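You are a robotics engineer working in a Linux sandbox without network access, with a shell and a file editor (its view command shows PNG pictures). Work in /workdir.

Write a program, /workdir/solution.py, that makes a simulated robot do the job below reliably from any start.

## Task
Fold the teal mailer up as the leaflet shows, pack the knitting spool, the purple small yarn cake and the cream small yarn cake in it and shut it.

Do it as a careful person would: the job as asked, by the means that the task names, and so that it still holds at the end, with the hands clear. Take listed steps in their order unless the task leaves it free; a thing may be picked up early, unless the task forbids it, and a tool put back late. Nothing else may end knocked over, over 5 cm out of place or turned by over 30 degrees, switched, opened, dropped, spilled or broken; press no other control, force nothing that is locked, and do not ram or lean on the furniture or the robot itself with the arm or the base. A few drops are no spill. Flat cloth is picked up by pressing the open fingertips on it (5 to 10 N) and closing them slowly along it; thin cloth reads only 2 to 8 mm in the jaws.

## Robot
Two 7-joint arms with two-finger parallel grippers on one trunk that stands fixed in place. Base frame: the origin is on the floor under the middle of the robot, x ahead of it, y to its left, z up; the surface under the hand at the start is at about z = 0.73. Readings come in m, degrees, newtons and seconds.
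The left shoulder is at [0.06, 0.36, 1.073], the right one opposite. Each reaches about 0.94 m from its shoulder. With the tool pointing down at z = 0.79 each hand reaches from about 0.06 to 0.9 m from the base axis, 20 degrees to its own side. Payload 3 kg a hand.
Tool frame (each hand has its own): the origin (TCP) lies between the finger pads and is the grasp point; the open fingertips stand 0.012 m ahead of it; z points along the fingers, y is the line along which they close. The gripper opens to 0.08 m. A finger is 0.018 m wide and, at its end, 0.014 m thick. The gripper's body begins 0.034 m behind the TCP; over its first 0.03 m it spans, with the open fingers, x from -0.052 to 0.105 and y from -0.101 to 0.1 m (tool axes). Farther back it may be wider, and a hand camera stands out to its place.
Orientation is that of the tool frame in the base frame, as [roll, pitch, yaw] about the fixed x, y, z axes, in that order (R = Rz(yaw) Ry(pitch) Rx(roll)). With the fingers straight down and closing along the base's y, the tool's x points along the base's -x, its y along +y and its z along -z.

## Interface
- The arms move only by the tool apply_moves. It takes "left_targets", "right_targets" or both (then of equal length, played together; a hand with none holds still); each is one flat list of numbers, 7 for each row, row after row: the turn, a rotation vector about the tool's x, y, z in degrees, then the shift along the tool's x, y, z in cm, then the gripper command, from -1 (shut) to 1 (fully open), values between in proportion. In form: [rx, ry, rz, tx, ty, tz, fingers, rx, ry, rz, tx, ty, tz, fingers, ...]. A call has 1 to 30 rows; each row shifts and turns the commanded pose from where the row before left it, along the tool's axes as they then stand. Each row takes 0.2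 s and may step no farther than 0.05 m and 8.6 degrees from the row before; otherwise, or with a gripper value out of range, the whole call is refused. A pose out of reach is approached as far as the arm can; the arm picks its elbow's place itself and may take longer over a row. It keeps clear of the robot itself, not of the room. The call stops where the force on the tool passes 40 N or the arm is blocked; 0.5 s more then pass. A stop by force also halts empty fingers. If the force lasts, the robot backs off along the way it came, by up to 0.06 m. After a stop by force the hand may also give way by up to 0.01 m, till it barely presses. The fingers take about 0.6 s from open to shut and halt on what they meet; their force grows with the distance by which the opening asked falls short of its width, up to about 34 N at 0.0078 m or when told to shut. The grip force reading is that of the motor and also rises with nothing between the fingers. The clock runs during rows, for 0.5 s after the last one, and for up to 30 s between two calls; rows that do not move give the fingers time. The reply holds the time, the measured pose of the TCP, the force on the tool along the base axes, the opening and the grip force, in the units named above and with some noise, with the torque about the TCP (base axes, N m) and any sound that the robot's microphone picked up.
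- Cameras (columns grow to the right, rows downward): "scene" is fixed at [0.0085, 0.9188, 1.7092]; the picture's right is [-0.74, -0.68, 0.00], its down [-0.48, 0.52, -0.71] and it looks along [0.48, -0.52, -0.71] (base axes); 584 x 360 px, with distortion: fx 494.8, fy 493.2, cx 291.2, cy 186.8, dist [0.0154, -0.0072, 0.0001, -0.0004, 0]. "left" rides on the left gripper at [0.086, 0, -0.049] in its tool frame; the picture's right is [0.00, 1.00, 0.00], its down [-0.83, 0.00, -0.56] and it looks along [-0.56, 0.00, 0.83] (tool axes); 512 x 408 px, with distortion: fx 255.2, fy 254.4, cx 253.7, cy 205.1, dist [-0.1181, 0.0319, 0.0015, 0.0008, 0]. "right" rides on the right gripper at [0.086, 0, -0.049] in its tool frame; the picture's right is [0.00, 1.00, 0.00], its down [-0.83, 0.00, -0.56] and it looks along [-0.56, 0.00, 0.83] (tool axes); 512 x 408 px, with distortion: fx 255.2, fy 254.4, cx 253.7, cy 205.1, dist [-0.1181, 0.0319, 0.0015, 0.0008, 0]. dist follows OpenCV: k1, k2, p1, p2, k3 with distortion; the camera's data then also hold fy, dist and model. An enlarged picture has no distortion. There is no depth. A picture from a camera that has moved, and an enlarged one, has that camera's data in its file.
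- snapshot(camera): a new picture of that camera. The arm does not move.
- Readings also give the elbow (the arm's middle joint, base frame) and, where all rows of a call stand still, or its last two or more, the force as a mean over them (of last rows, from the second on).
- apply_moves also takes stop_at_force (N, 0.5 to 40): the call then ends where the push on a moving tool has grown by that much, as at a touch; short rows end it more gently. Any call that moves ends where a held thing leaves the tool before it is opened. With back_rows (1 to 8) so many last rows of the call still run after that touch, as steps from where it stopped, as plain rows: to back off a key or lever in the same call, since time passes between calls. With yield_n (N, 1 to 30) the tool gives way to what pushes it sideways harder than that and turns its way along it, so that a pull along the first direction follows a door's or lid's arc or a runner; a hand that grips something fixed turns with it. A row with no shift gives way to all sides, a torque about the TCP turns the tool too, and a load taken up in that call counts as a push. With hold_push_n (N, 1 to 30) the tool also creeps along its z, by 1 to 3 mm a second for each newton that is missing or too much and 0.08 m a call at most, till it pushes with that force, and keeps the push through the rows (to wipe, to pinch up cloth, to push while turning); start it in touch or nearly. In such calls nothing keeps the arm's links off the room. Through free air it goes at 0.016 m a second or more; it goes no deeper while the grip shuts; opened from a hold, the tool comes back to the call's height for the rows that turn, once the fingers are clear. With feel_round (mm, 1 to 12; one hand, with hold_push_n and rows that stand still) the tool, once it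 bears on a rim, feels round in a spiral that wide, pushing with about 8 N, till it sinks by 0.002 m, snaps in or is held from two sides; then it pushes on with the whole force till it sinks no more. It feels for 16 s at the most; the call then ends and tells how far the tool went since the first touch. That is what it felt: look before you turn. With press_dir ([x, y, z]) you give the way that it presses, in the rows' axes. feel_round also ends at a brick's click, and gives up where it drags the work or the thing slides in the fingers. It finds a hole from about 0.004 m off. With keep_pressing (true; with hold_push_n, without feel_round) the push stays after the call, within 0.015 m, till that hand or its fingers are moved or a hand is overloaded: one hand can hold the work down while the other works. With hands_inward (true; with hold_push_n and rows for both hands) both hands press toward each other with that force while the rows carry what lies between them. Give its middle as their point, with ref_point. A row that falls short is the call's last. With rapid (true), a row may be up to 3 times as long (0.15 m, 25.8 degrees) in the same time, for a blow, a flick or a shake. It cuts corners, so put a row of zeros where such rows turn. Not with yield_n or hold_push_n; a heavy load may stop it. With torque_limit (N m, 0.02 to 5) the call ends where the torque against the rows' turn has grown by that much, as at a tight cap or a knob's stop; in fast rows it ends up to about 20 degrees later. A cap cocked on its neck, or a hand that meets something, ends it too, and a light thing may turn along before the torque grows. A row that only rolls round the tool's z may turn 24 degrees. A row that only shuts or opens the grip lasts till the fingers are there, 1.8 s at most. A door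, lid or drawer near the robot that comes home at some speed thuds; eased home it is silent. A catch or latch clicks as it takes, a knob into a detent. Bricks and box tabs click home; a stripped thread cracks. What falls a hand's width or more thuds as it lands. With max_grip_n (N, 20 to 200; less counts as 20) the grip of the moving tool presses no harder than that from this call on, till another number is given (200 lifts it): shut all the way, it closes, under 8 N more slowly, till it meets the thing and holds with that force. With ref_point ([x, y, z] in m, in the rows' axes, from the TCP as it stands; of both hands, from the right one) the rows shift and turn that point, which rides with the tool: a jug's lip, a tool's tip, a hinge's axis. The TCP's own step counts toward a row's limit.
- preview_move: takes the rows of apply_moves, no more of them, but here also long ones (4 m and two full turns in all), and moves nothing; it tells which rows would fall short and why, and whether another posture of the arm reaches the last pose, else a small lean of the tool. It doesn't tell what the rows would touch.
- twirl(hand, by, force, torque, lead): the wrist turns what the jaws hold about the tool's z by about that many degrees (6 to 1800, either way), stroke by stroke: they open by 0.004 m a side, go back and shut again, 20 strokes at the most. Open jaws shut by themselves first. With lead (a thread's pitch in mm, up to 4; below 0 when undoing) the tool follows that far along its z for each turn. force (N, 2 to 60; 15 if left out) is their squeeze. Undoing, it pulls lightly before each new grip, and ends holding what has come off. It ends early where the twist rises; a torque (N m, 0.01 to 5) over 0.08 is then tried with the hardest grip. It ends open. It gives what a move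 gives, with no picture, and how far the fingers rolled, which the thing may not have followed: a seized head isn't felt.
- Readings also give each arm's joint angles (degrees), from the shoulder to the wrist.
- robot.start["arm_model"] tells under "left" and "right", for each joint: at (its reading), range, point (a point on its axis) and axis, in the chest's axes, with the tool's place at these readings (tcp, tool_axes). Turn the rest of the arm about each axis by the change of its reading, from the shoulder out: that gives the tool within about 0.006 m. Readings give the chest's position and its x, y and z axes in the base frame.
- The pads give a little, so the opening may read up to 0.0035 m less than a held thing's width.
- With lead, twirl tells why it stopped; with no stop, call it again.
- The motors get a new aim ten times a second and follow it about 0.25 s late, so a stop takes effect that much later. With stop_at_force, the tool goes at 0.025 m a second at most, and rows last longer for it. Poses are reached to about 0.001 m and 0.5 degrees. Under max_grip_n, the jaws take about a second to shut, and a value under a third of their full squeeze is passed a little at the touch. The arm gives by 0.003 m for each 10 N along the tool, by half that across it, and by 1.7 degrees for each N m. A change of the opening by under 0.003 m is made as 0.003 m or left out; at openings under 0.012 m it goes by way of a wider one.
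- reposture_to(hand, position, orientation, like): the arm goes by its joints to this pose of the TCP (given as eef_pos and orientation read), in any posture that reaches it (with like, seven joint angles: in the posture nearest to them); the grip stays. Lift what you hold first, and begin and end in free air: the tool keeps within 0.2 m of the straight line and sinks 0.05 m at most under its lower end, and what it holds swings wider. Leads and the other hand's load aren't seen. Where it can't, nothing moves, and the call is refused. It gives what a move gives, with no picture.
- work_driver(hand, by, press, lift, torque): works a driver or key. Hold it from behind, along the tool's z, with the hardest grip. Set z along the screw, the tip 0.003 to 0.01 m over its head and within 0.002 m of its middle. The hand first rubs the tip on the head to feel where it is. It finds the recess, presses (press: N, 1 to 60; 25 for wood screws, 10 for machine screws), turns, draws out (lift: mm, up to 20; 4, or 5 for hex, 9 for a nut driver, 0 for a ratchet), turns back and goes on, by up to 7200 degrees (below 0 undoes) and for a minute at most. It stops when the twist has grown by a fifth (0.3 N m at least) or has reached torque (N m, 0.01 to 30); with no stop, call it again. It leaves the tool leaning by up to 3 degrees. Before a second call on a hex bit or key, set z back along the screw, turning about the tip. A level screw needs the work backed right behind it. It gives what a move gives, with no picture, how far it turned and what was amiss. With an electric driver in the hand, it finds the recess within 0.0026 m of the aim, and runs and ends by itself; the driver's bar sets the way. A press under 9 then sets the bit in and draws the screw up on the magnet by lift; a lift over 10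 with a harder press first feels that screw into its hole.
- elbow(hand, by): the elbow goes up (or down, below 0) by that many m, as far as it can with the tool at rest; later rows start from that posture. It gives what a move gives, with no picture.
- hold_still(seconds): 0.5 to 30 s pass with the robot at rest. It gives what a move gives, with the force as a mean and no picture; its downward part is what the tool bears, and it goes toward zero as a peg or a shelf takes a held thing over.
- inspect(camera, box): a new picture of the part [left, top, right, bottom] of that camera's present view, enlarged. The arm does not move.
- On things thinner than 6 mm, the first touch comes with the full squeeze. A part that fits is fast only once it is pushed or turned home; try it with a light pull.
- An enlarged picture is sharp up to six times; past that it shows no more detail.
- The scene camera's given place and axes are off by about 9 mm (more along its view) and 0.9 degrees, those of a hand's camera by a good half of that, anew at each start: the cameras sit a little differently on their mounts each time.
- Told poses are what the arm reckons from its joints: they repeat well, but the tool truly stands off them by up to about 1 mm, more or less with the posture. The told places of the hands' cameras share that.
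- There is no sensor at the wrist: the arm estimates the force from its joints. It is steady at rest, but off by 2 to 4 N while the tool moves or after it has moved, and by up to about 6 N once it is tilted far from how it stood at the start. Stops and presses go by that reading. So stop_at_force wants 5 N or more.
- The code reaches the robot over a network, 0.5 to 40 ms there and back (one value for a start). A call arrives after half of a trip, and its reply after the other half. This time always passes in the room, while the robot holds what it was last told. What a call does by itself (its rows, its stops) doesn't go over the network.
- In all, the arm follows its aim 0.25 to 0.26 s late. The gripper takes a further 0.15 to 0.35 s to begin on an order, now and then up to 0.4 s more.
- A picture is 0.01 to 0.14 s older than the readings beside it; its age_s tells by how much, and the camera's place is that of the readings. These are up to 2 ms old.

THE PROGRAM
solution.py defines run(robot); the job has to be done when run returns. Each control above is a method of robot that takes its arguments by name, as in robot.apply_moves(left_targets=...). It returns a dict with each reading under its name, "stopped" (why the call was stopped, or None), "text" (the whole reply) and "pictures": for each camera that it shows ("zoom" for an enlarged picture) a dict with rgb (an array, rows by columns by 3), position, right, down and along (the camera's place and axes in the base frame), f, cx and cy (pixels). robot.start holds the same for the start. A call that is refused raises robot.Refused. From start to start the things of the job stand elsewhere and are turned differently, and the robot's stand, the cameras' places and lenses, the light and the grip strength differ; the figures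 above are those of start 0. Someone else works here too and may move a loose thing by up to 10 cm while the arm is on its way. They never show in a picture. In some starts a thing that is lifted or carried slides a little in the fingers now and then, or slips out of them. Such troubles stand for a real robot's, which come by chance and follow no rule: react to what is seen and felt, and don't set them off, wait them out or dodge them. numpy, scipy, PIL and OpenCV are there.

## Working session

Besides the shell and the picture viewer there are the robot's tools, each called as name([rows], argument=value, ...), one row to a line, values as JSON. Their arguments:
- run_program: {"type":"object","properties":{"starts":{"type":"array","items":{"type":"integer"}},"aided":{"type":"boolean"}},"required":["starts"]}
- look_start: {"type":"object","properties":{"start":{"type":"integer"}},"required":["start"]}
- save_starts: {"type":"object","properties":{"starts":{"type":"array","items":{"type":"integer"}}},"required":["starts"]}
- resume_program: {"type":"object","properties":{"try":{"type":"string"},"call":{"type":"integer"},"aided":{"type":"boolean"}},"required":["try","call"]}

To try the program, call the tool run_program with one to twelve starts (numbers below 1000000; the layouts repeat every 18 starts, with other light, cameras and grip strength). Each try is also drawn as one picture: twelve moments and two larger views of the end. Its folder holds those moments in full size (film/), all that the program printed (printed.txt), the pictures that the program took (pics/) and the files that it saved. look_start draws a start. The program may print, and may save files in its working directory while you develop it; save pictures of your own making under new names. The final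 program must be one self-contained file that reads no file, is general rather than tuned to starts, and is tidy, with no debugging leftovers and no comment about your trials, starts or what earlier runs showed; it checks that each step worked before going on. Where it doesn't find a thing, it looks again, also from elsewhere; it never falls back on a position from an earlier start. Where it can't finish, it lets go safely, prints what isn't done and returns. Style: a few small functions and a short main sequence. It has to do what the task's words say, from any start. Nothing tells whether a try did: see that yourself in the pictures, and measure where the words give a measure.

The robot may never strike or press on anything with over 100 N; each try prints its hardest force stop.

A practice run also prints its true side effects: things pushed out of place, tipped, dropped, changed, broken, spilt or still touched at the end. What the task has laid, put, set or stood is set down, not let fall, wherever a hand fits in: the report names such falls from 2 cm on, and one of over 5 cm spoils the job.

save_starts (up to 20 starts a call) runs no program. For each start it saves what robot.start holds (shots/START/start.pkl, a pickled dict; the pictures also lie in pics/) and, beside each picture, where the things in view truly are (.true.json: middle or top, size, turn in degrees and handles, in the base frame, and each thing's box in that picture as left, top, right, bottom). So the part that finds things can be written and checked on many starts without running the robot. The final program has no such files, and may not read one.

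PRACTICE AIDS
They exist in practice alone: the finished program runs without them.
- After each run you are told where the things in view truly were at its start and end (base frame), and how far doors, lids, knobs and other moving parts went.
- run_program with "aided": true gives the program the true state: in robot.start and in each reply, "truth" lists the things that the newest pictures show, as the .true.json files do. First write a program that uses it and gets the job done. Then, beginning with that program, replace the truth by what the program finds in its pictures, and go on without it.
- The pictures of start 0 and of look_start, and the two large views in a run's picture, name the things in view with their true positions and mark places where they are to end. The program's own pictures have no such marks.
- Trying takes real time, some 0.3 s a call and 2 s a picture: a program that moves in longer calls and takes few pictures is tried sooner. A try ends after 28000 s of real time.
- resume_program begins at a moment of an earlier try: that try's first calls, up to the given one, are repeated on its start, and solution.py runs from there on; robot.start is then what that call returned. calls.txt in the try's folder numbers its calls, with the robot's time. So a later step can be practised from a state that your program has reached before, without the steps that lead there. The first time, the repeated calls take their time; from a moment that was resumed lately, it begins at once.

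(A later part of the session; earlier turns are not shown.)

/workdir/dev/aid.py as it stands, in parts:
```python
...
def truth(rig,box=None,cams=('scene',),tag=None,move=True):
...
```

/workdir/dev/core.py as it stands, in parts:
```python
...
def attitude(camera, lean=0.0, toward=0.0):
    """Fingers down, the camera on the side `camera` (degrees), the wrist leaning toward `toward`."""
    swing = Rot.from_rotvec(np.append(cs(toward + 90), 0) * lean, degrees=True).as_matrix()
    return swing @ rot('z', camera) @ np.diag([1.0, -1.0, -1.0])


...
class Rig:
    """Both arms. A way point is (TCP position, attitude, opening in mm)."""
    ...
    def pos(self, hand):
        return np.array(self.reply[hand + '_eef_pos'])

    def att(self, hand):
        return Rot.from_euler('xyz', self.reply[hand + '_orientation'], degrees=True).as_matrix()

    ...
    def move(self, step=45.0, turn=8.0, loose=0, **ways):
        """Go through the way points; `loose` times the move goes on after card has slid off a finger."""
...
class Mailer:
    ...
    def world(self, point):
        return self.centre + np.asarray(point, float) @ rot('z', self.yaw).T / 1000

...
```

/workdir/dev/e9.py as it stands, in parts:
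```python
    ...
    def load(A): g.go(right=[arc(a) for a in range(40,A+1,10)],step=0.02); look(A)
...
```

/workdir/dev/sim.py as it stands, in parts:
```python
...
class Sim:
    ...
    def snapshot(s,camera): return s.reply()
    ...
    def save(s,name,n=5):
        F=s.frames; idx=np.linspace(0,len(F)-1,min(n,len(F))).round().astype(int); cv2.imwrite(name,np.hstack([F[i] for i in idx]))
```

View /workdir/v/hands.png

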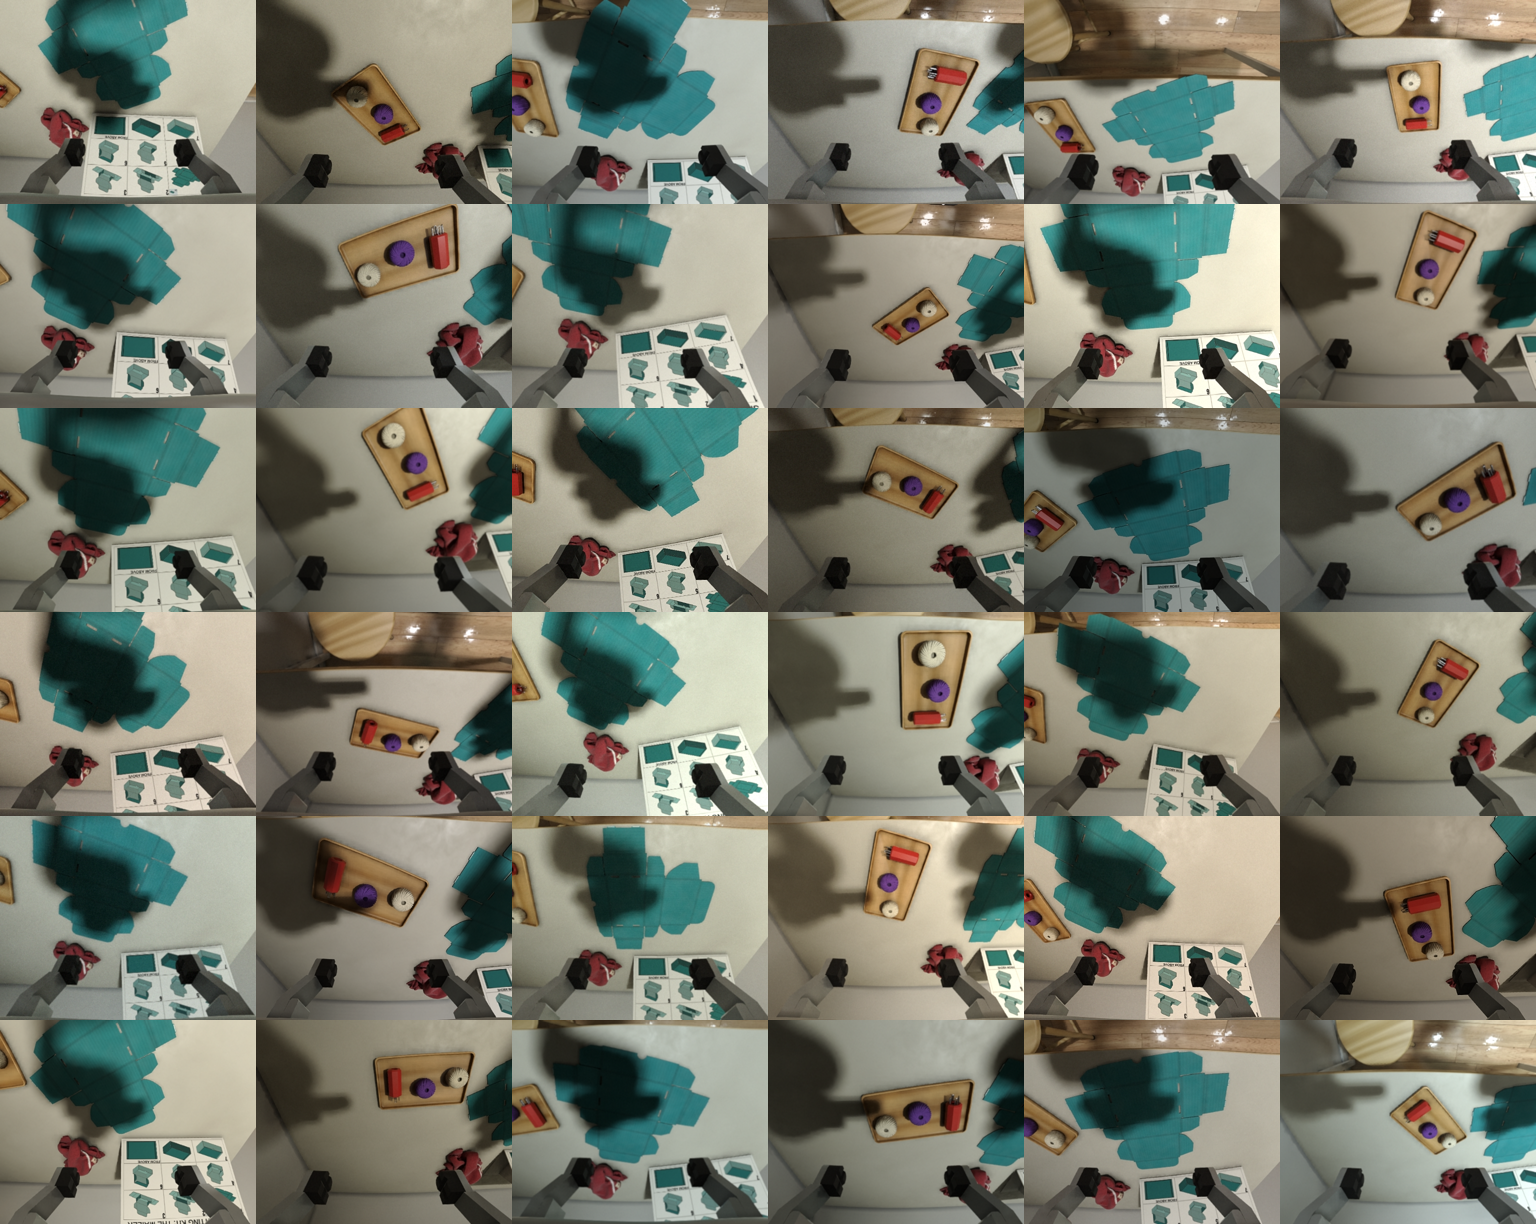

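```bash
cd /workdir && cat > dev/r2.py <<'E'
import pickle
def viewpoint(target, heading, lean, distance):
    R = attitude(heading, lean, heading + 180)
    return np.asarray(target) - R @ (distance * np.array([-0.56, 0, 0.83]) + [0.086, 0, -0.049]), R, 80
def run(robot):
    rig=Rig(robot); B=truth(rig,cams=('scene','left')); D=[]
    def shot(h,tag):
        r=robot.snapshot(camera=h); t=r['truth']; t=t['things'] if isinstance(t,dict) else t
        D.append(dict(hand=h,tag=tag,pic=r['pictures'][h],truth=t,pos=rig.pos(h),att=rig.att(h))); return t
    def go(**k):
        try: rig.move(**k)
        except Trouble as e: print('!!',str(e)[:150])
    c=B.world([0,50,0])
    go(right=viewpoint([0.63,-0.2,0.73],180,15,0.38))
    T=shot('right','tray')
    for hd in(180,90,0):
        go(left=viewpoint(c,hd,12,0.35)); shot('left','cal')
    go(left=(np.array([0.45,0.45,1.05]),attitude(90),80))
    for hd,ln in((200,5),(260,5)):
        go(right=viewpoint(c-[0.03,0.03,0],hd,ln,0.37)); shot('right','cal')
    for e in T:
        if 'cake' in e['name'] or 'spool' in e['name']:
            go(right=viewpoint(e['centre'],200,20,0.22)); shot('right','near')
    pickle.dump(D,open('views.pkl','wb'))
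E
cat dev/core.py dev/aid.py dev/r2.py > solution.py
```

```text
(no output)
```

run_program(starts=[1,2,5,8,9,14], aided=true)

```text
start 1: the program ran to its end; ended at 21 s after 21 calls; force stops 0; side effects: none; picture: runs/046_start1/film.png
truly, at the start (base frame, m): teal mailer middle [0.572, 0.075, 0.731], turned -30.0 degrees; knitting spool middle [0.545, -0.19, 0.751], turned -100.0 degrees; teal mailer inside top [0.574, 0.078, 0.733], turned -30.0 degrees; small yarn cake middle [0.624, -0.215, 0.753], turned 80.0 degrees; small yarn cake middle [0.711, -0.205, 0.753], turned 120.0 degrees; teal mailer left outer wall middle [0.467, 0.135, 0.731], turned to -0.0 degrees (shut 90.0, open 0.0); teal mailer left back ear middle [0.513, 0.203, 0.731], turned to 0.0 degrees (shut 90.0, open 0.0); teal mailer left wall top middle [0.44, 0.15, 0.731], turned to -0.0 degrees (shut 90.0, open 0.0); teal mailer back wall middle [0.614, 0.148, 0.731], turned to -0.0 degrees (shut 90.0, open 0.0); teal mailer left inner wall middle [0.414, 0.165, 0.731], turned to -0.0 degrees (shut 90.0, open 0.0); teal mailer left front ear middle [0.431, 0.06, 0.731], turned to -0.0 degrees (shut 90.0, open 0.0); teal mailer front wall middle [0.53, 0.002, 0.731], turned to 0.0 degrees (shut 90.0, open 0.0); teal mailer left lid wing middle [0.567, 0.271, 0.731], turned to 0.0 degrees (shut 90.0, open 0.0); wooden tray middle [0.626, -0.203, 0.737], turned -100.0 degrees; teal mailer lid middle [0.655, 0.219, 0.731], turned to -0.0 degrees (shut 90.0, open 0.0); teal mailer right outer wall middle [0.677, 0.014, 0.731], turned to -0.0 degrees (shut 90.0, open 0.0)
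truly, at the end (base frame, m): teal mailer middle [0.572, 0.075, 0.731], turned -30.0 degrees; knitting spool middle [0.545, -0.19, 0.751], turned -100.0 degrees; teal mailer inside top [0.574, 0.078, 0.733], turned -30.0 degrees; small yarn cake middle [0.624, -0.215, 0.753], turned 80.0 degrees; small yarn cake middle [0.711, -0.205, 0.753], turned 120.0 degrees; wooden tray middle [0.626, -0.203, 0.737], turned -100.0 degrees; teal mailer right front ear middle [0.63, -0.054, 0.731], turned to -0.0 degrees (shut 90.0, open 0.0); teal mailer right inner wall middle [0.73, -0.016, 0.731], turned to 0.0 degrees (shut 90.0, open 0.0); teal mailer right wall top middle [0.704, -0.001, 0.731], turned to 0.0 degrees (shut 90.0, open 0.0); teal mailer right outer wall middle [0.677, 0.014, 0.731], turned to -0.0 degrees (shut 90.0, open 0.0); teal mailer front wall middle [0.53, 0.002, 0.731], turned to 0.0 degrees (shut 90.0, open 0.0); teal mailer right back ear middle [0.712, 0.089, 0.731], turned to 0.0 degrees (shut 90.0, open 0.0); red jumper middle [0.966, -0.007, 0.754], its own corners (two of the hem, then the upper outer ends) [[0.979, 0.089, 0.735], [1.054, -0.093, 0.733], [0.991, -0.05, 0.738], [0.911, -0.013, 0.733]], the middle of its top edge [1.032, 0.017, 0.731], 20% lying open; teal mailer left lid wing middle [0.567, 0.271, 0.731], turned to 0.0 degrees (shut 90.0, open 0.0); teal mailer back wall middle [0.614, 0.148, 0.731], turned to -0.0 degrees (shut 90.0, open 0.0); teal mailer right lid wing middle [0.744, 0.169, 0.731], turned to 0.0 degrees (shut 90.0, open 0.0)
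truly, parts that move: teal mailer left outer wall turns from 90 (shut) to 0 (open) degrees: -0 at the start, -0 to -0 on the way, -0 at the end; teal mailer left back ear turns from 90 (shut) to 0 (open) degrees: 0 at the start, 0 to 0 on the way, 0 at the end; teal mailer left wall top turns from 90 (shut) to 0 (open) degrees: -0 at the start, -0 to -0 on the way, -0 at the end; teal mailer back wall turns from 90 (shut) to 0 (open) degrees: -0 at the start, -0 to -0 on the way, -0 at the end; teal mailer left inner wall turns from 90 (shut) to 0 (open) degrees: -0 at the start, -0 to -0 on the way, -0 at the end; teal mailer left front ear turns from 90 (shut) to 0 (open) degrees: -0 at the start, -0 to -0 on the way, -0 at the end; teal mailer front wall turns from 90 (shut) to 0 (open) degrees: 0 at the start, 0 to 0 on the way, 0 at the end; teal mailer left lid wing turns from 90 (shut) to 0 (open) degrees: 0 at the start, 0 to 0 on the way, 0 at the end

start 2: the program ran to its end; ended at 21 s after 21 calls; force stops 0; side effects: none; picture: runs/046_start2/film.png
truly, at the start (base frame, m): teal mailer middle [0.661, 0.242, 0.731], turned -68.0 degrees; knitting spool middle [0.803, -0.108, 0.751], turned 97.0 degrees; teal mailer inside top [0.665, 0.244, 0.733], turned -68.0 degrees; small yarn cake middle [0.721, -0.106, 0.753], turned -83.0 degrees; small yarn cake middle [0.639, -0.14, 0.753], turned -43.0 degrees; teal mailer front wall middle [0.584, 0.21, 0.731], turned to 0.0 degrees (shut 90.0, open 0.0); teal mailer left front ear middle [0.541, 0.317, 0.731], turned to -0.0 degrees (shut 90.0, open 0.0); teal mailer right front ear middle [0.628, 0.105, 0.731], turned to -0.0 degrees (shut 90.0, open 0.0); wooden tray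 middle [0.722, -0.118, 0.737], turned 97.0 degrees; teal mailer left outer wall middle [0.615, 0.354, 0.731], turned to -0.0 degrees (shut 90.0, open 0.0); teal mailer left wall top middle [0.603, 0.383, 0.731], turned to 0.0 degrees (shut 90.0, open 0.0); teal mailer right outer wall middle [0.707, 0.131, 0.731], turned to -0.0 degrees (shut 90.0, open 0.0); teal mailer left inner wall middle [0.591, 0.411, 0.731], turned to 0.0 degrees (shut 90.0, open 0.0); teal mailer right wall top middle [0.719, 0.102, 0.731], turned to 0.0 degrees (shut 90.0, open 0.0); teal mailer back wall middle [0.739, 0.275, 0.731], turned to -0.0 degrees (shut 90.0, open 0.0); teal mailer left back ear middle [0.693, 0.38, 0.731], turned to 0.0 degrees (shut 90.0, open 0.0)
truly, at the end (base frame, m): teal mailer middle [0.661, 0.242, 0.731], turned -68.0 degrees; knitting spool middle [0.803, -0.108, 0.751], turned 97.0 degrees; teal mailer inside top [0.665, 0.244, 0.733], turned -68.0 degrees; small yarn cake middle [0.721, -0.106, 0.753], turned -83.0 degrees; small yarn cake middle [0.639, -0.14, 0.753], turned -43.0 degrees; wooden tray middle [0.722, -0.118, 0.737], turned 97.0 degrees; teal mailer right inner wall middle [0.73, 0.074, 0.731], turned to 0.0 degrees (shut 90.0, open 0.0); teal mailer right front ear middle [0.628, 0.105, 0.731], turned to -0.0 degrees (shut 90.0, open 0.0); teal mailer right wall top middle [0.719, 0.102, 0.731], turned to 0.0 degrees (shut 90.0, open 0.0); teal mailer right outer wall middle [0.707, 0.131, 0.731], turned to -0.0 degrees (shut 90.0, open 0.0); teal mailer left inner wall middle [0.591, 0.411, 0.731], turned to 0.0 degrees (shut 90.0, open 0.0); teal mailer left front ear middle [0.541, 0.317, 0.731], turned to -0.0 degrees (shut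 90.0, open 0.0); teal mailer left wall top middle [0.603, 0.383, 0.731], turned to 0.0 degrees (shut 90.0, open 0.0); teal mailer right back ear middle [0.781, 0.168, 0.731], turned to 0.0 degrees (shut 90.0, open 0.0); teal mailer left outer wall middle [0.615, 0.354, 0.731], turned to -0.0 degrees (shut 90.0, open 0.0); teal mailer front wall middle [0.584, 0.21, 0.731], turned to 0.0 degrees (shut 90.0, open 0.0)
truly, parts that move: teal mailer front wall turns from 90 (shut) to 0 (open) degrees: 0 at the start, 0 to 0 on the way, 0 at the end; teal mailer left front ear turns from 90 (shut) to 0 (open) degrees: -0 at the start, -0 to -0 on the way, -0 at the end; teal mailer right front ear turns from 90 (shut) to 0 (open) degrees: -0 at the start, -0 to -0 on the way, -0 at the end; teal mailer left outer wall turns from 90 (shut) to 0 (open) degrees: -0 at the start, -0 to -0 on the way, -0 at the end; teal mailer left wall top turns from 90 (shut) to 0 (open) degrees: 0 at the start, 0 to 0 on the way, 0 at the end; teal mailer right outer wall turns from 90 (shut) to 0 (open) degrees: -0 at the start, -0 to -0 on the way, -0 at the end; teal mailer left inner wall turns from 90 (shut) to 0 (open) degrees: 0 at the start, 0 to 0 on the way, 0 at the end; teal mailer right wall top turns from 90 (shut) to 0 (open) degrees: 0 at the start, 0 to 0 on the way, 0 at the end
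!! right hand out of reach, approached as far as the arm can: row 3 (row 3: the arm is stretched; short by 0.038 m and 8.0 degrees)

start 5: the program ran to its end; ended at 21 s after 21 calls; force stops 0; side effects: none; picture: runs/046_start5/film.png
truly, at the start (base frame, m): teal mailer middle [0.573, 0.131, 0.731], turned -84.0 degrees; knitting spool middle [0.518, -0.199, 0.751], turned -108.0 degrees; teal mailer inside top [0.577, 0.131, 0.733], turned -84.0 degrees; small yarn cake middle [0.593, -0.235, 0.753], turned 72.0 degrees; small yarn cake middle [0.681, -0.238, 0.753], turned 112.0 degrees; teal mailer back wall middle [0.657, 0.14, 0.731], turned to -0.0 degrees (shut 90.0, open 0.0); teal mailer left back ear middle [0.644, 0.254, 0.731], turned to 0.0 degrees (shut 90.0, open 0.0); teal mailer lid middle [0.739, 0.148, 0.731], turned to -0.0 degrees (shut 90.0, open 0.0); teal mailer left outer wall middle [0.561, 0.251, 0.731], turned to -0.0 degrees (shut 90.0, open 0.0); teal mailer left lid wing middle [0.73, 0.25, 0.731], turned to 0.0 degrees (shut 90.0, open 0.0); teal mailer left wall top middle [0.558, 0.282, 0.731], turned to 0.0 degrees (shut 90.0, open 0.0); teal mailer right back ear middle [0.667, 0.025, 0.731], turned to 0.0 degrees (shut 90.0, open 0.0); teal mailer front wall middle [0.49, 0.122, 0.731], turned to 0.0 degrees (shut 90.0, open 0.0); teal mailer right outer wall middle [0.586, 0.011, 0.731], turned to -0.0 degrees (shut 90.0, open 0.0); teal mailer right lid wing middle [0.751, 0.047, 0.731], turned to 0.0 degrees (shut 90.0, open 0.0); teal mailer left inner wall middle [0.555, 0.312, 0.731], turned to 0.0 degrees (shut 90.0, open 0.0)
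truly, at the end (base frame, m): teal mailer middle [0.573, 0.131, 0.731], turned -84.0 degrees; knitting spool middle [0.518, -0.199, 0.751], turned -108.0 degrees; teal mailer inside top [0.577, 0.131, 0.733], turned -84.0 degrees; small yarn cake middle [0.593, -0.235, 0.753], turned 72.0 degrees; small yarn cake middle [0.681, -0.238, 0.753], turned 112.0 degrees; wooden tray middle [0.597, -0.224, 0.737], turned -108.0 degrees; teal mailer right inner wall middle [0.592, -0.05, 0.731], turned to 0.0 degrees (shut 90.0, open 0.0); teal mailer right wall top middle [0.589, -0.02, 0.731], turned to 0.0 degrees (shut 90.0, open 0.0); teal mailer right back ear middle [0.667, 0.025, 0.731], turned to 0.0 degrees (shut 90.0, open 0.0); teal mailer right outer wall middle [0.586, 0.011, 0.731], turned to -0.0 degrees (shut 90.0, open 0.0); teal mailer right lid wing middle [0.751, 0.047, 0.731], turned to 0.0 degrees (shut 90.0, open 0.0); teal mailer right front ear middle [0.503, 0.008, 0.731], turned to -0.0 degrees (shut 90.0, open 0.0); teal mailer left inner wall middle [0.555, 0.312, 0.731], turned to 0.0 degrees (shut 90.0, open 0.0); red jumper middle [0.966, -0.007, 0.754], its own corners (two of the hem, then the upper outer ends) [[0.979, 0.089, 0.735], [1.054, -0.093, 0.733], [0.991, -0.05, 0.738], [0.911, -0.013, 0.733]], the middle of its top edge [1.032, 0.017, 0.731], 20% lying open; teal mailer left wall top middle [0.558, 0.282, 0.731], turned to 0.0 degrees (shut 90.0, open 0.0); teal mailer left front ear middle [0.479, 0.237, 0.731], turned to -0.0 degrees (shut 90.0, open 0.0)
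truly, parts that move: teal mailer back wall turns from 90 (shut) to 0 (open) degrees: -0 at the start, -0 to -0 on the way, -0 at the end; teal mailer left back ear turns from 90 (shut) to 0 (open) degrees: 0 at the start, 0 to 0 on the way, 0 at the end; teal mailer lid turns from 90 (shut) to 0 (open) degrees: -0 at the start, -0 to -0 on the way, -0 at the end; teal mailer left outer wall turns from 90 (shut) to 0 (open) degrees: -0 at the start, -0 to -0 on the way, -0 at the end; teal mailer left lid wing turns from 90 (shut) to 0 (open) degrees: 0 at the start, 0 to 0 on the way, 0 at the end; teal mailer left wall top turns from 90 (shut) to 0 (open) degrees: 0 at the start, 0 to 0 on the way, 0 at the end; teal mailer right back ear turns from 90 (shut) to 0 (open) degrees: 0 at the start, 0 to 0 on the way, 0 at the end; teal mailer front wall turns from 90 (shut) to 0 (open) degrees: 0 at the start, 0 to 0 on the way, 0 at the end

start 8: the program ran to its end; ended at 21 s after 21 calls; force stops 0; side effects: none; picture: runs/046_start8/film.png
truly, at the start (base frame, m): teal mailer middle [0.608, 0.213, 0.731], turned -73.0 degrees; knitting spool middle [0.652, -0.098, 0.751], turned -143.0 degrees; teal mailer inside top [0.612, 0.215, 0.733], turned -73.0 degrees; small yarn cake middle [0.693, -0.17, 0.753], turned 37.0 degrees; small yarn cake middle [0.764, -0.223, 0.753], turned 77.0 degrees; teal mailer front wall middle [0.528, 0.189, 0.731], turned to 0.0 degrees (shut 90.0, open 0.0); wooden tray middle [0.703, -0.163, 0.737], turned -143.0 degrees; teal mailer left front ear middle [0.496, 0.299, 0.731], turned to -0.0 degrees (shut 90.0, open 0.0); teal mailer left outer wall middle [0.573, 0.329, 0.731], turned to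 -0.0 degrees (shut 90.0, open 0.0); teal mailer right front ear middle [0.562, 0.08, 0.731], turned to -0.0 degrees (shut 90.0, open 0.0); teal mailer left wall top middle [0.564, 0.359, 0.731], turned to 0.0 degrees (shut 90.0, open 0.0); teal mailer right outer wall middle [0.643, 0.098, 0.731], turned to -0.0 degrees (shut 90.0, open 0.0); teal mailer back wall middle [0.689, 0.238, 0.731], turned to -0.0 degrees (shut 90.0, open 0.0); teal mailer left inner wall middle [0.556, 0.388, 0.731], turned to 0.0 degrees (shut 90.0, open 0.0); teal mailer left back ear middle [0.654, 0.347, 0.731], turned to 0.0 degrees (shut 90.0, open 0.0); teal mailer right wall top middle [0.652, 0.068, 0.731], turned to 0.0 degrees (shut 90.0, open 0.0)
truly, at the end (base frame, m): teal mailer middle [0.608, 0.213, 0.731], turned -73.0 degrees; knitting spool middle [0.652, -0.098, 0.751], turned -143.0 degrees; teal mailer inside top [0.612, 0.215, 0.733], turned -73.0 degrees; small yarn cake middle [0.693, -0.17, 0.753], turned 37.0 degrees; small yarn cake middle [0.764, -0.223, 0.753], turned 77.0 degrees; wooden tray middle [0.703, -0.163, 0.737], turned -143.0 degrees; teal mailer right inner wall middle [0.661, 0.039, 0.731], turned to 0.0 degrees (shut 90.0, open 0.0); teal mailer left inner wall middle [0.556, 0.388, 0.731], turned to 0.0 degrees (shut 90.0, open 0.0); red jumper middle [0.966, 0.043, 0.754], its own corners (two of the hem, then the upper outer ends) [[0.979, 0.14, 0.735], [1.054, -0.043, 0.733], [0.991, 0.001, 0.738], [0.911, 0.038, 0.733]], the middle of its top edge [1.032, 0.067, 0.731], 20% lying open; teal mailer right wall top middle [0.652, 0.068, 0.731], turned to 0.0 degrees (shut 90.0, open 0.0); teal mailer left wall top middle [0.564, 0.359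, 0.731], turned to 0.0 degrees (shut 90.0, open 0.0); teal mailer left front ear middle [0.496, 0.299, 0.731], turned to -0.0 degrees (shut 90.0, open 0.0); teal mailer left outer wall middle [0.573, 0.329, 0.731], turned to -0.0 degrees (shut 90.0, open 0.0); teal mailer right outer wall middle [0.643, 0.098, 0.731], turned to -0.0 degrees (shut 90.0, open 0.0); teal mailer right back ear middle [0.721, 0.128, 0.731], turned to 0.0 degrees (shut 90.0, open 0.0); teal mailer left back ear middle [0.654, 0.347, 0.731], turned to 0.0 degrees (shut 90.0, open 0.0)
truly, parts that move: teal mailer front wall turns from 90 (shut) to 0 (open) degrees: 0 at the start, 0 to 0 on the way, 0 at the end; teal mailer left front ear turns from 90 (shut) to 0 (open) degrees: -0 at the start, -0 to -0 on the way, -0 at the end; teal mailer left outer wall turns from 90 (shut) to 0 (open) degrees: -0 at the start, -0 to -0 on the way, -0 at the end; teal mailer right front ear turns from 90 (shut) to 0 (open) degrees: -0 at the start, -0 to -0 on the way, -0 at the end; teal mailer left wall top turns from 90 (shut) to 0 (open) degrees: 0 at the start, 0 to 0 on the way, 0 at the end; teal mailer right outer wall turns from 90 (shut) to 0 (open) degrees: -0 at the start, -0 to -0 on the way, -0 at the end; teal mailer back wall turns from 90 (shut) to 0 (open) degrees: -0 at the start, -0 to -0 on the way, -0 at the end; teal mailer left inner wall turns from 90 (shut) to 0 (open) degrees: 0 at the start, 0 to 0 on the way, 0 at the end

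start 9: the program ran to its end; ended at 20 s after 21 calls; force stops 0; side effects: none; picture: runs/046_start9/film.png
truly, at the start (base frame, m): teal mailer middle [0.588, 0.118, 0.731], turned -29.0 degrees; knitting spool middle [0.619, -0.325, 0.751], turned -17.0 degrees; teal mailer inside top [0.59, 0.121, 0.733], turned -29.0 degrees; small yarn cake middle [0.654, -0.25, 0.753], turned 163.0 degrees; small yarn cake middle [0.656, -0.162, 0.753], turned -157.0 degrees; teal mailer back wall middle [0.63, 0.191, 0.731], turned to -0.0 degrees (shut 90.0, open 0.0); teal mailer left back ear middle [0.529, 0.246, 0.731], turned to 0.0 degrees (shut 90.0, open 0.0); teal mailer lid middle [0.67, 0.263, 0.731], turned to -0.0 degrees (shut 90.0, open 0.0); teal mailer left lid wing middle [0.581, 0.314, 0.731], turned to 0.0 degrees (shut 90.0, open 0.0); teal mailer left outer wall middle [0.483, 0.177, 0.731], turned to -0.0 degrees (shut 90.0, open 0.0); teal mailer left wall top middle [0.456, 0.192, 0.731], turned to -0.0 degrees (shut 90.0, open 0.0); teal mailer right back ear middle [0.729, 0.134, 0.731], turned to 0.0 degrees (shut 90.0, open 0.0); teal mailer left inner wall middle [0.429, 0.207, 0.731], turned to -0.0 degrees (shut 90.0, open 0.0); teal mailer right lid wing middle [0.759, 0.214, 0.731], turned to 0.0 degrees (shut 90.0, open 0.0); teal mailer tuck flap middle [0.708, 0.332, 0.731], turned to -0.0 degrees (shut 90.0, open 0.0); teal mailer front wall middle [0.548, 0.045, 0.731], turned to 0.0 degrees (shut 90.0, open 0.0)
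truly, at the end (base frame, m): teal mailer middle [0.588, 0.118, 0.731], turned -29.0 degrees; knitting spool middle [0.619, -0.325, 0.751], turned -17.0 degrees; teal mailer inside top [0.59, 0.121, 0.733], turned -29.0 degrees; small yarn cake middle [0.654, -0.25, 0.753], turned 163.0 degrees; small yarn cake middle [0.656, -0.162, 0.753], turned -157.0 degrees; wooden tray middle [0.642, -0.247, 0.737], turned -17.0 degrees; teal mailer right front ear middle [0.648, -0.01, 0.731], turned to -0.0 degrees (shut 90.0, open 0.0); teal mailer right inner wall middle [0.747, 0.029, 0.731], turned to 0.0 degrees (shut 90.0, open 0.0); teal mailer right wall top middle [0.721, 0.044, 0.731], turned to 0.0 degrees (shut 90.0, open 0.0); teal mailer right outer wall middle [0.694, 0.059, 0.731], turned to -0.0 degrees (shut 90.0, open 0.0); teal mailer front wall middle [0.548, 0.045, 0.731], turned to 0.0 degrees (shut 90.0, open 0.0); teal mailer right back ear middle [0.729, 0.134, 0.731], turned to 0.0 degrees (shut 90.0, open 0.0); red jumper middle [0.966, -0.007, 0.754], its own corners (two of the hem, then the upper outer ends) [[0.979, 0.09, 0.735], [1.054, -0.093, 0.733], [0.991, -0.049, 0.738], [0.911, -0.012, 0.733]], the middle of its top edge [1.032, 0.017, 0.731], 20% lying open; teal mailer left lid wing middle [0.581, 0.314, 0.731], turned to 0.0 degrees (shut 90.0, open 0.0); teal mailer left front ear middle [0.448, 0.102, 0.731], turned to -0.0 degrees (shut 90.0, open 0.0); teal mailer back wall middle [0.63, 0.191, 0.731], turned to -0.0 degrees (shut 90.0, open 0.0)
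truly, parts that move: teal mailer back wall turns from 90 (shut) to 0 (open) degrees: -0 at the start, -0 to -0 on the way, -0 at the end; teal mailer left back ear turns from 90 (shut) to 0 (open) degrees: 0 at the start, 0 to 0 on the way, 0 at the end; teal mailer lid turns from 90 (shut) to 0 (open) degrees: -0 at the start, -0 to -0 on the way, -0 at the end; teal mailer left lid wing turns from 90 (shut) to 0 (open) degrees: 0 at the start, 0 to 0 on the way, 0 at the end; teal mailer left outer wall turns from 90 (shut) to 0 (open) degrees: -0 at the start, -0 to -0 on the way, -0 at the end; teal mailer left wall top turns from 90 (shut) to 0 (open) degrees: -0 at the start, -0 to -0 on the way, -0 at the end; teal mailer right back ear turns from 90 (shut) to 0 (open) degrees: 0 at the start, 0 to 0 on the way, 0 at the end; teal mailer left inner wall turns from 90 (shut) to 0 (open) degrees: -0 at the start, -0 to -0 on the way, -0 at the end

start 14: the program ran to its end; ended at 22 s after 21 calls; force stops 0; side effects: none; picture: runs/046_start14/film.png
truly, at the start (base frame, m): teal mailer middle [0.519, 0.135, 0.731], turned -122.0 degrees; knitting spool middle [0.613, -0.196, 0.751], turned -76.0 degrees; teal mailer inside top [0.522, 0.133, 0.733], turned -122.0 degrees; small yarn cake middle [0.695, -0.186, 0.753], turned 104.0 degrees; small yarn cake middle [0.771, -0.142, 0.753], turned 144.0 degrees; wooden tray middle [0.692, -0.174, 0.737], turned -76.0 degrees; teal mailer right lid wing middle [0.605, -0.041, 0.731], turned to 0.0 degrees (shut 90.0, open 0.0); teal mailer right back ear middle [0.527, -0.006, 0.731], turned to 0.0 degrees (shut 90.0, open 0.0); teal mailer left front ear middle [0.51, 0.277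, 0.731], turned to -0.0 degrees (shut 90.0, open 0.0); teal mailer left outer wall middle [0.583, 0.238, 0.731], turned to -0.0 degrees (shut 90.0, open 0.0); teal mailer left wall top middle [0.6, 0.264, 0.731], turned to 0.0 degrees (shut 90.0, open 0.0); teal mailer left inner wall middle [0.616, 0.289, 0.731], turned to 0.0 degrees (shut 90.0, open 0.0); teal mailer right inner wall middle [0.421, -0.018, 0.731], turned to 0.0 degrees (shut 90.0, open 0.0); teal mailer front wall middle [0.448, 0.18, 0.731], turned to 0.0 degrees (shut 90.0, open 0.0); teal mailer left back ear middle [0.65, 0.188, 0.731], turned to 0.0 degrees (shut 90.0, open 0.0); teal mailer right wall top middle [0.437, 0.007, 0.731], turned to 0.0 degrees (shut 90.0, open 0.0)
truly, at the end (base frame, m): teal mailer middle [0.519, 0.135, 0.731], turned -122.0 degrees; knitting spool middle [0.613, -0.196, 0.751], turned -76.0 degrees; teal mailer inside top [0.522, 0.133, 0.733], turned -122.0 degrees; small yarn cake middle [0.695, -0.186, 0.753], turned 104.0 degrees; small yarn cake middle [0.771, -0.142, 0.753], turned 144.0 degrees; wooden tray middle [0.692, -0.174, 0.737], turned -76.0 degrees; teal mailer tuck flap middle [0.726, 0.004, 0.731], turned to -0.0 degrees (shut 90.0, open 0.0); teal mailer right lid wing middle [0.605, -0.041, 0.731], turned to 0.0 degrees (shut 90.0, open 0.0); teal mailer lid middle [0.659, 0.046, 0.731], turned to -0.0 degrees (shut 90.0, open 0.0); red jumper middle [0.916, 0.043, 0.754], its own corners (two of the hem, then the upper outer ends) [[0.929, 0.14, 0.735], [1.004, -0.043, 0.733], [0.941, 0.001, 0.738], [0.861, 0.038, 0.733]], the middle of its top edge [0.982, 0.067, 0.731], 20% lying open; teal mailer right back ear middle [0.527,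 -0.006, 0.731], turned to 0.0 degrees (shut 90.0, open 0.0); teal mailer left lid wing middle [0.715, 0.132, 0.731], turned to 0.0 degrees (shut 90.0, open 0.0); teal mailer back wall middle [0.59, 0.09, 0.731], turned to -0.0 degrees (shut 90.0, open 0.0); teal mailer left front ear middle [0.51, 0.277, 0.731], turned to -0.0 degrees (shut 90.0, open 0.0); teal mailer left back ear middle [0.65, 0.188, 0.731], turned to 0.0 degrees (shut 90.0, open 0.0); teal mailer right outer wall middle [0.454, 0.033, 0.731], turned to -0.0 degrees (shut 90.0, open 0.0)
truly, parts that move: teal mailer right lid wing turns from 90 (shut) to 0 (open) degrees: 0 at the start, 0 to 0 on the way, 0 at the end; teal mailer right back ear turns from 90 (shut) to 0 (open) degrees: 0 at the start, 0 to 0 on the way, 0 at the end; teal mailer left front ear turns from 90 (shut) to 0 (open) degrees: -0 at the start, -0 to -0 on the way, -0 at the end; teal mailer left outer wall turns from 90 (shut) to 0 (open) degrees: -0 at the start, -0 to -0 on the way, -0 at the end; teal mailer left wall top turns from 90 (shut) to 0 (open) degrees: 0 at the start, 0 to 0 on the way, 0 at the end; teal mailer left inner wall turns from 90 (shut) to 0 (open) degrees: 0 at the start, 0 to 0 on the way, 0 at the end; teal mailer right inner wall turns from 90 (shut) to 0 (open) degrees: 0 at the start, 0 to 0 on the way, 0 at the end; teal mailer front wall turns from 90 (shut) to 0 (open) degrees: 0 at the start, 0 to 0 on the way, 0 at the end
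!! right hand out of reach, approached as far as the arm can: row 2 (row 2: the arm is stretched; short by 0.025 m and 0.0 degrees)
```

```bash
cd /workdir && python - <<'E'
import pickle,numpy as np
from PIL import Image
rows=[]
for n in (2,8,14):
    D=pickle.load(open(f'runs/046_start{n}/views.pkl','rb'))
    print(n,[(d['hand'],d['tag']) for d in D][-4:], D[0]['pic'].keys())
    rows.append(np.hstack([D[i]['pic']['rgb'] for i in (0,3,-1)]))
Image.fromarray(np.vstack(rows)).save('v/a.png')
E
```

```text
2 [('right', 'cal'), ('right', 'near'), ('right', 'near'), ('right', 'near')] dict_keys(['position', 'right', 'down', 'along', 'f', 'cx', 'cy', 'fy', 'dist', 'model', 'age_s', 'rgb'])
8 [('right', 'cal'), ('right', 'near'), ('right', 'near'), ('right', 'near')] dict_keys(['position', 'right', 'down', 'along', 'f', 'cx', 'cy', 'fy', 'dist', 'model', 'age_s', 'rgb'])
14 [('right', 'cal'), ('right', 'near'), ('right', 'near'), ('right', 'near')] dict_keys(['position', 'right', 'down', 'along', 'f', 'cx', 'cy', 'fy', 'dist', 'model', 'age_s', 'rgb'])
```

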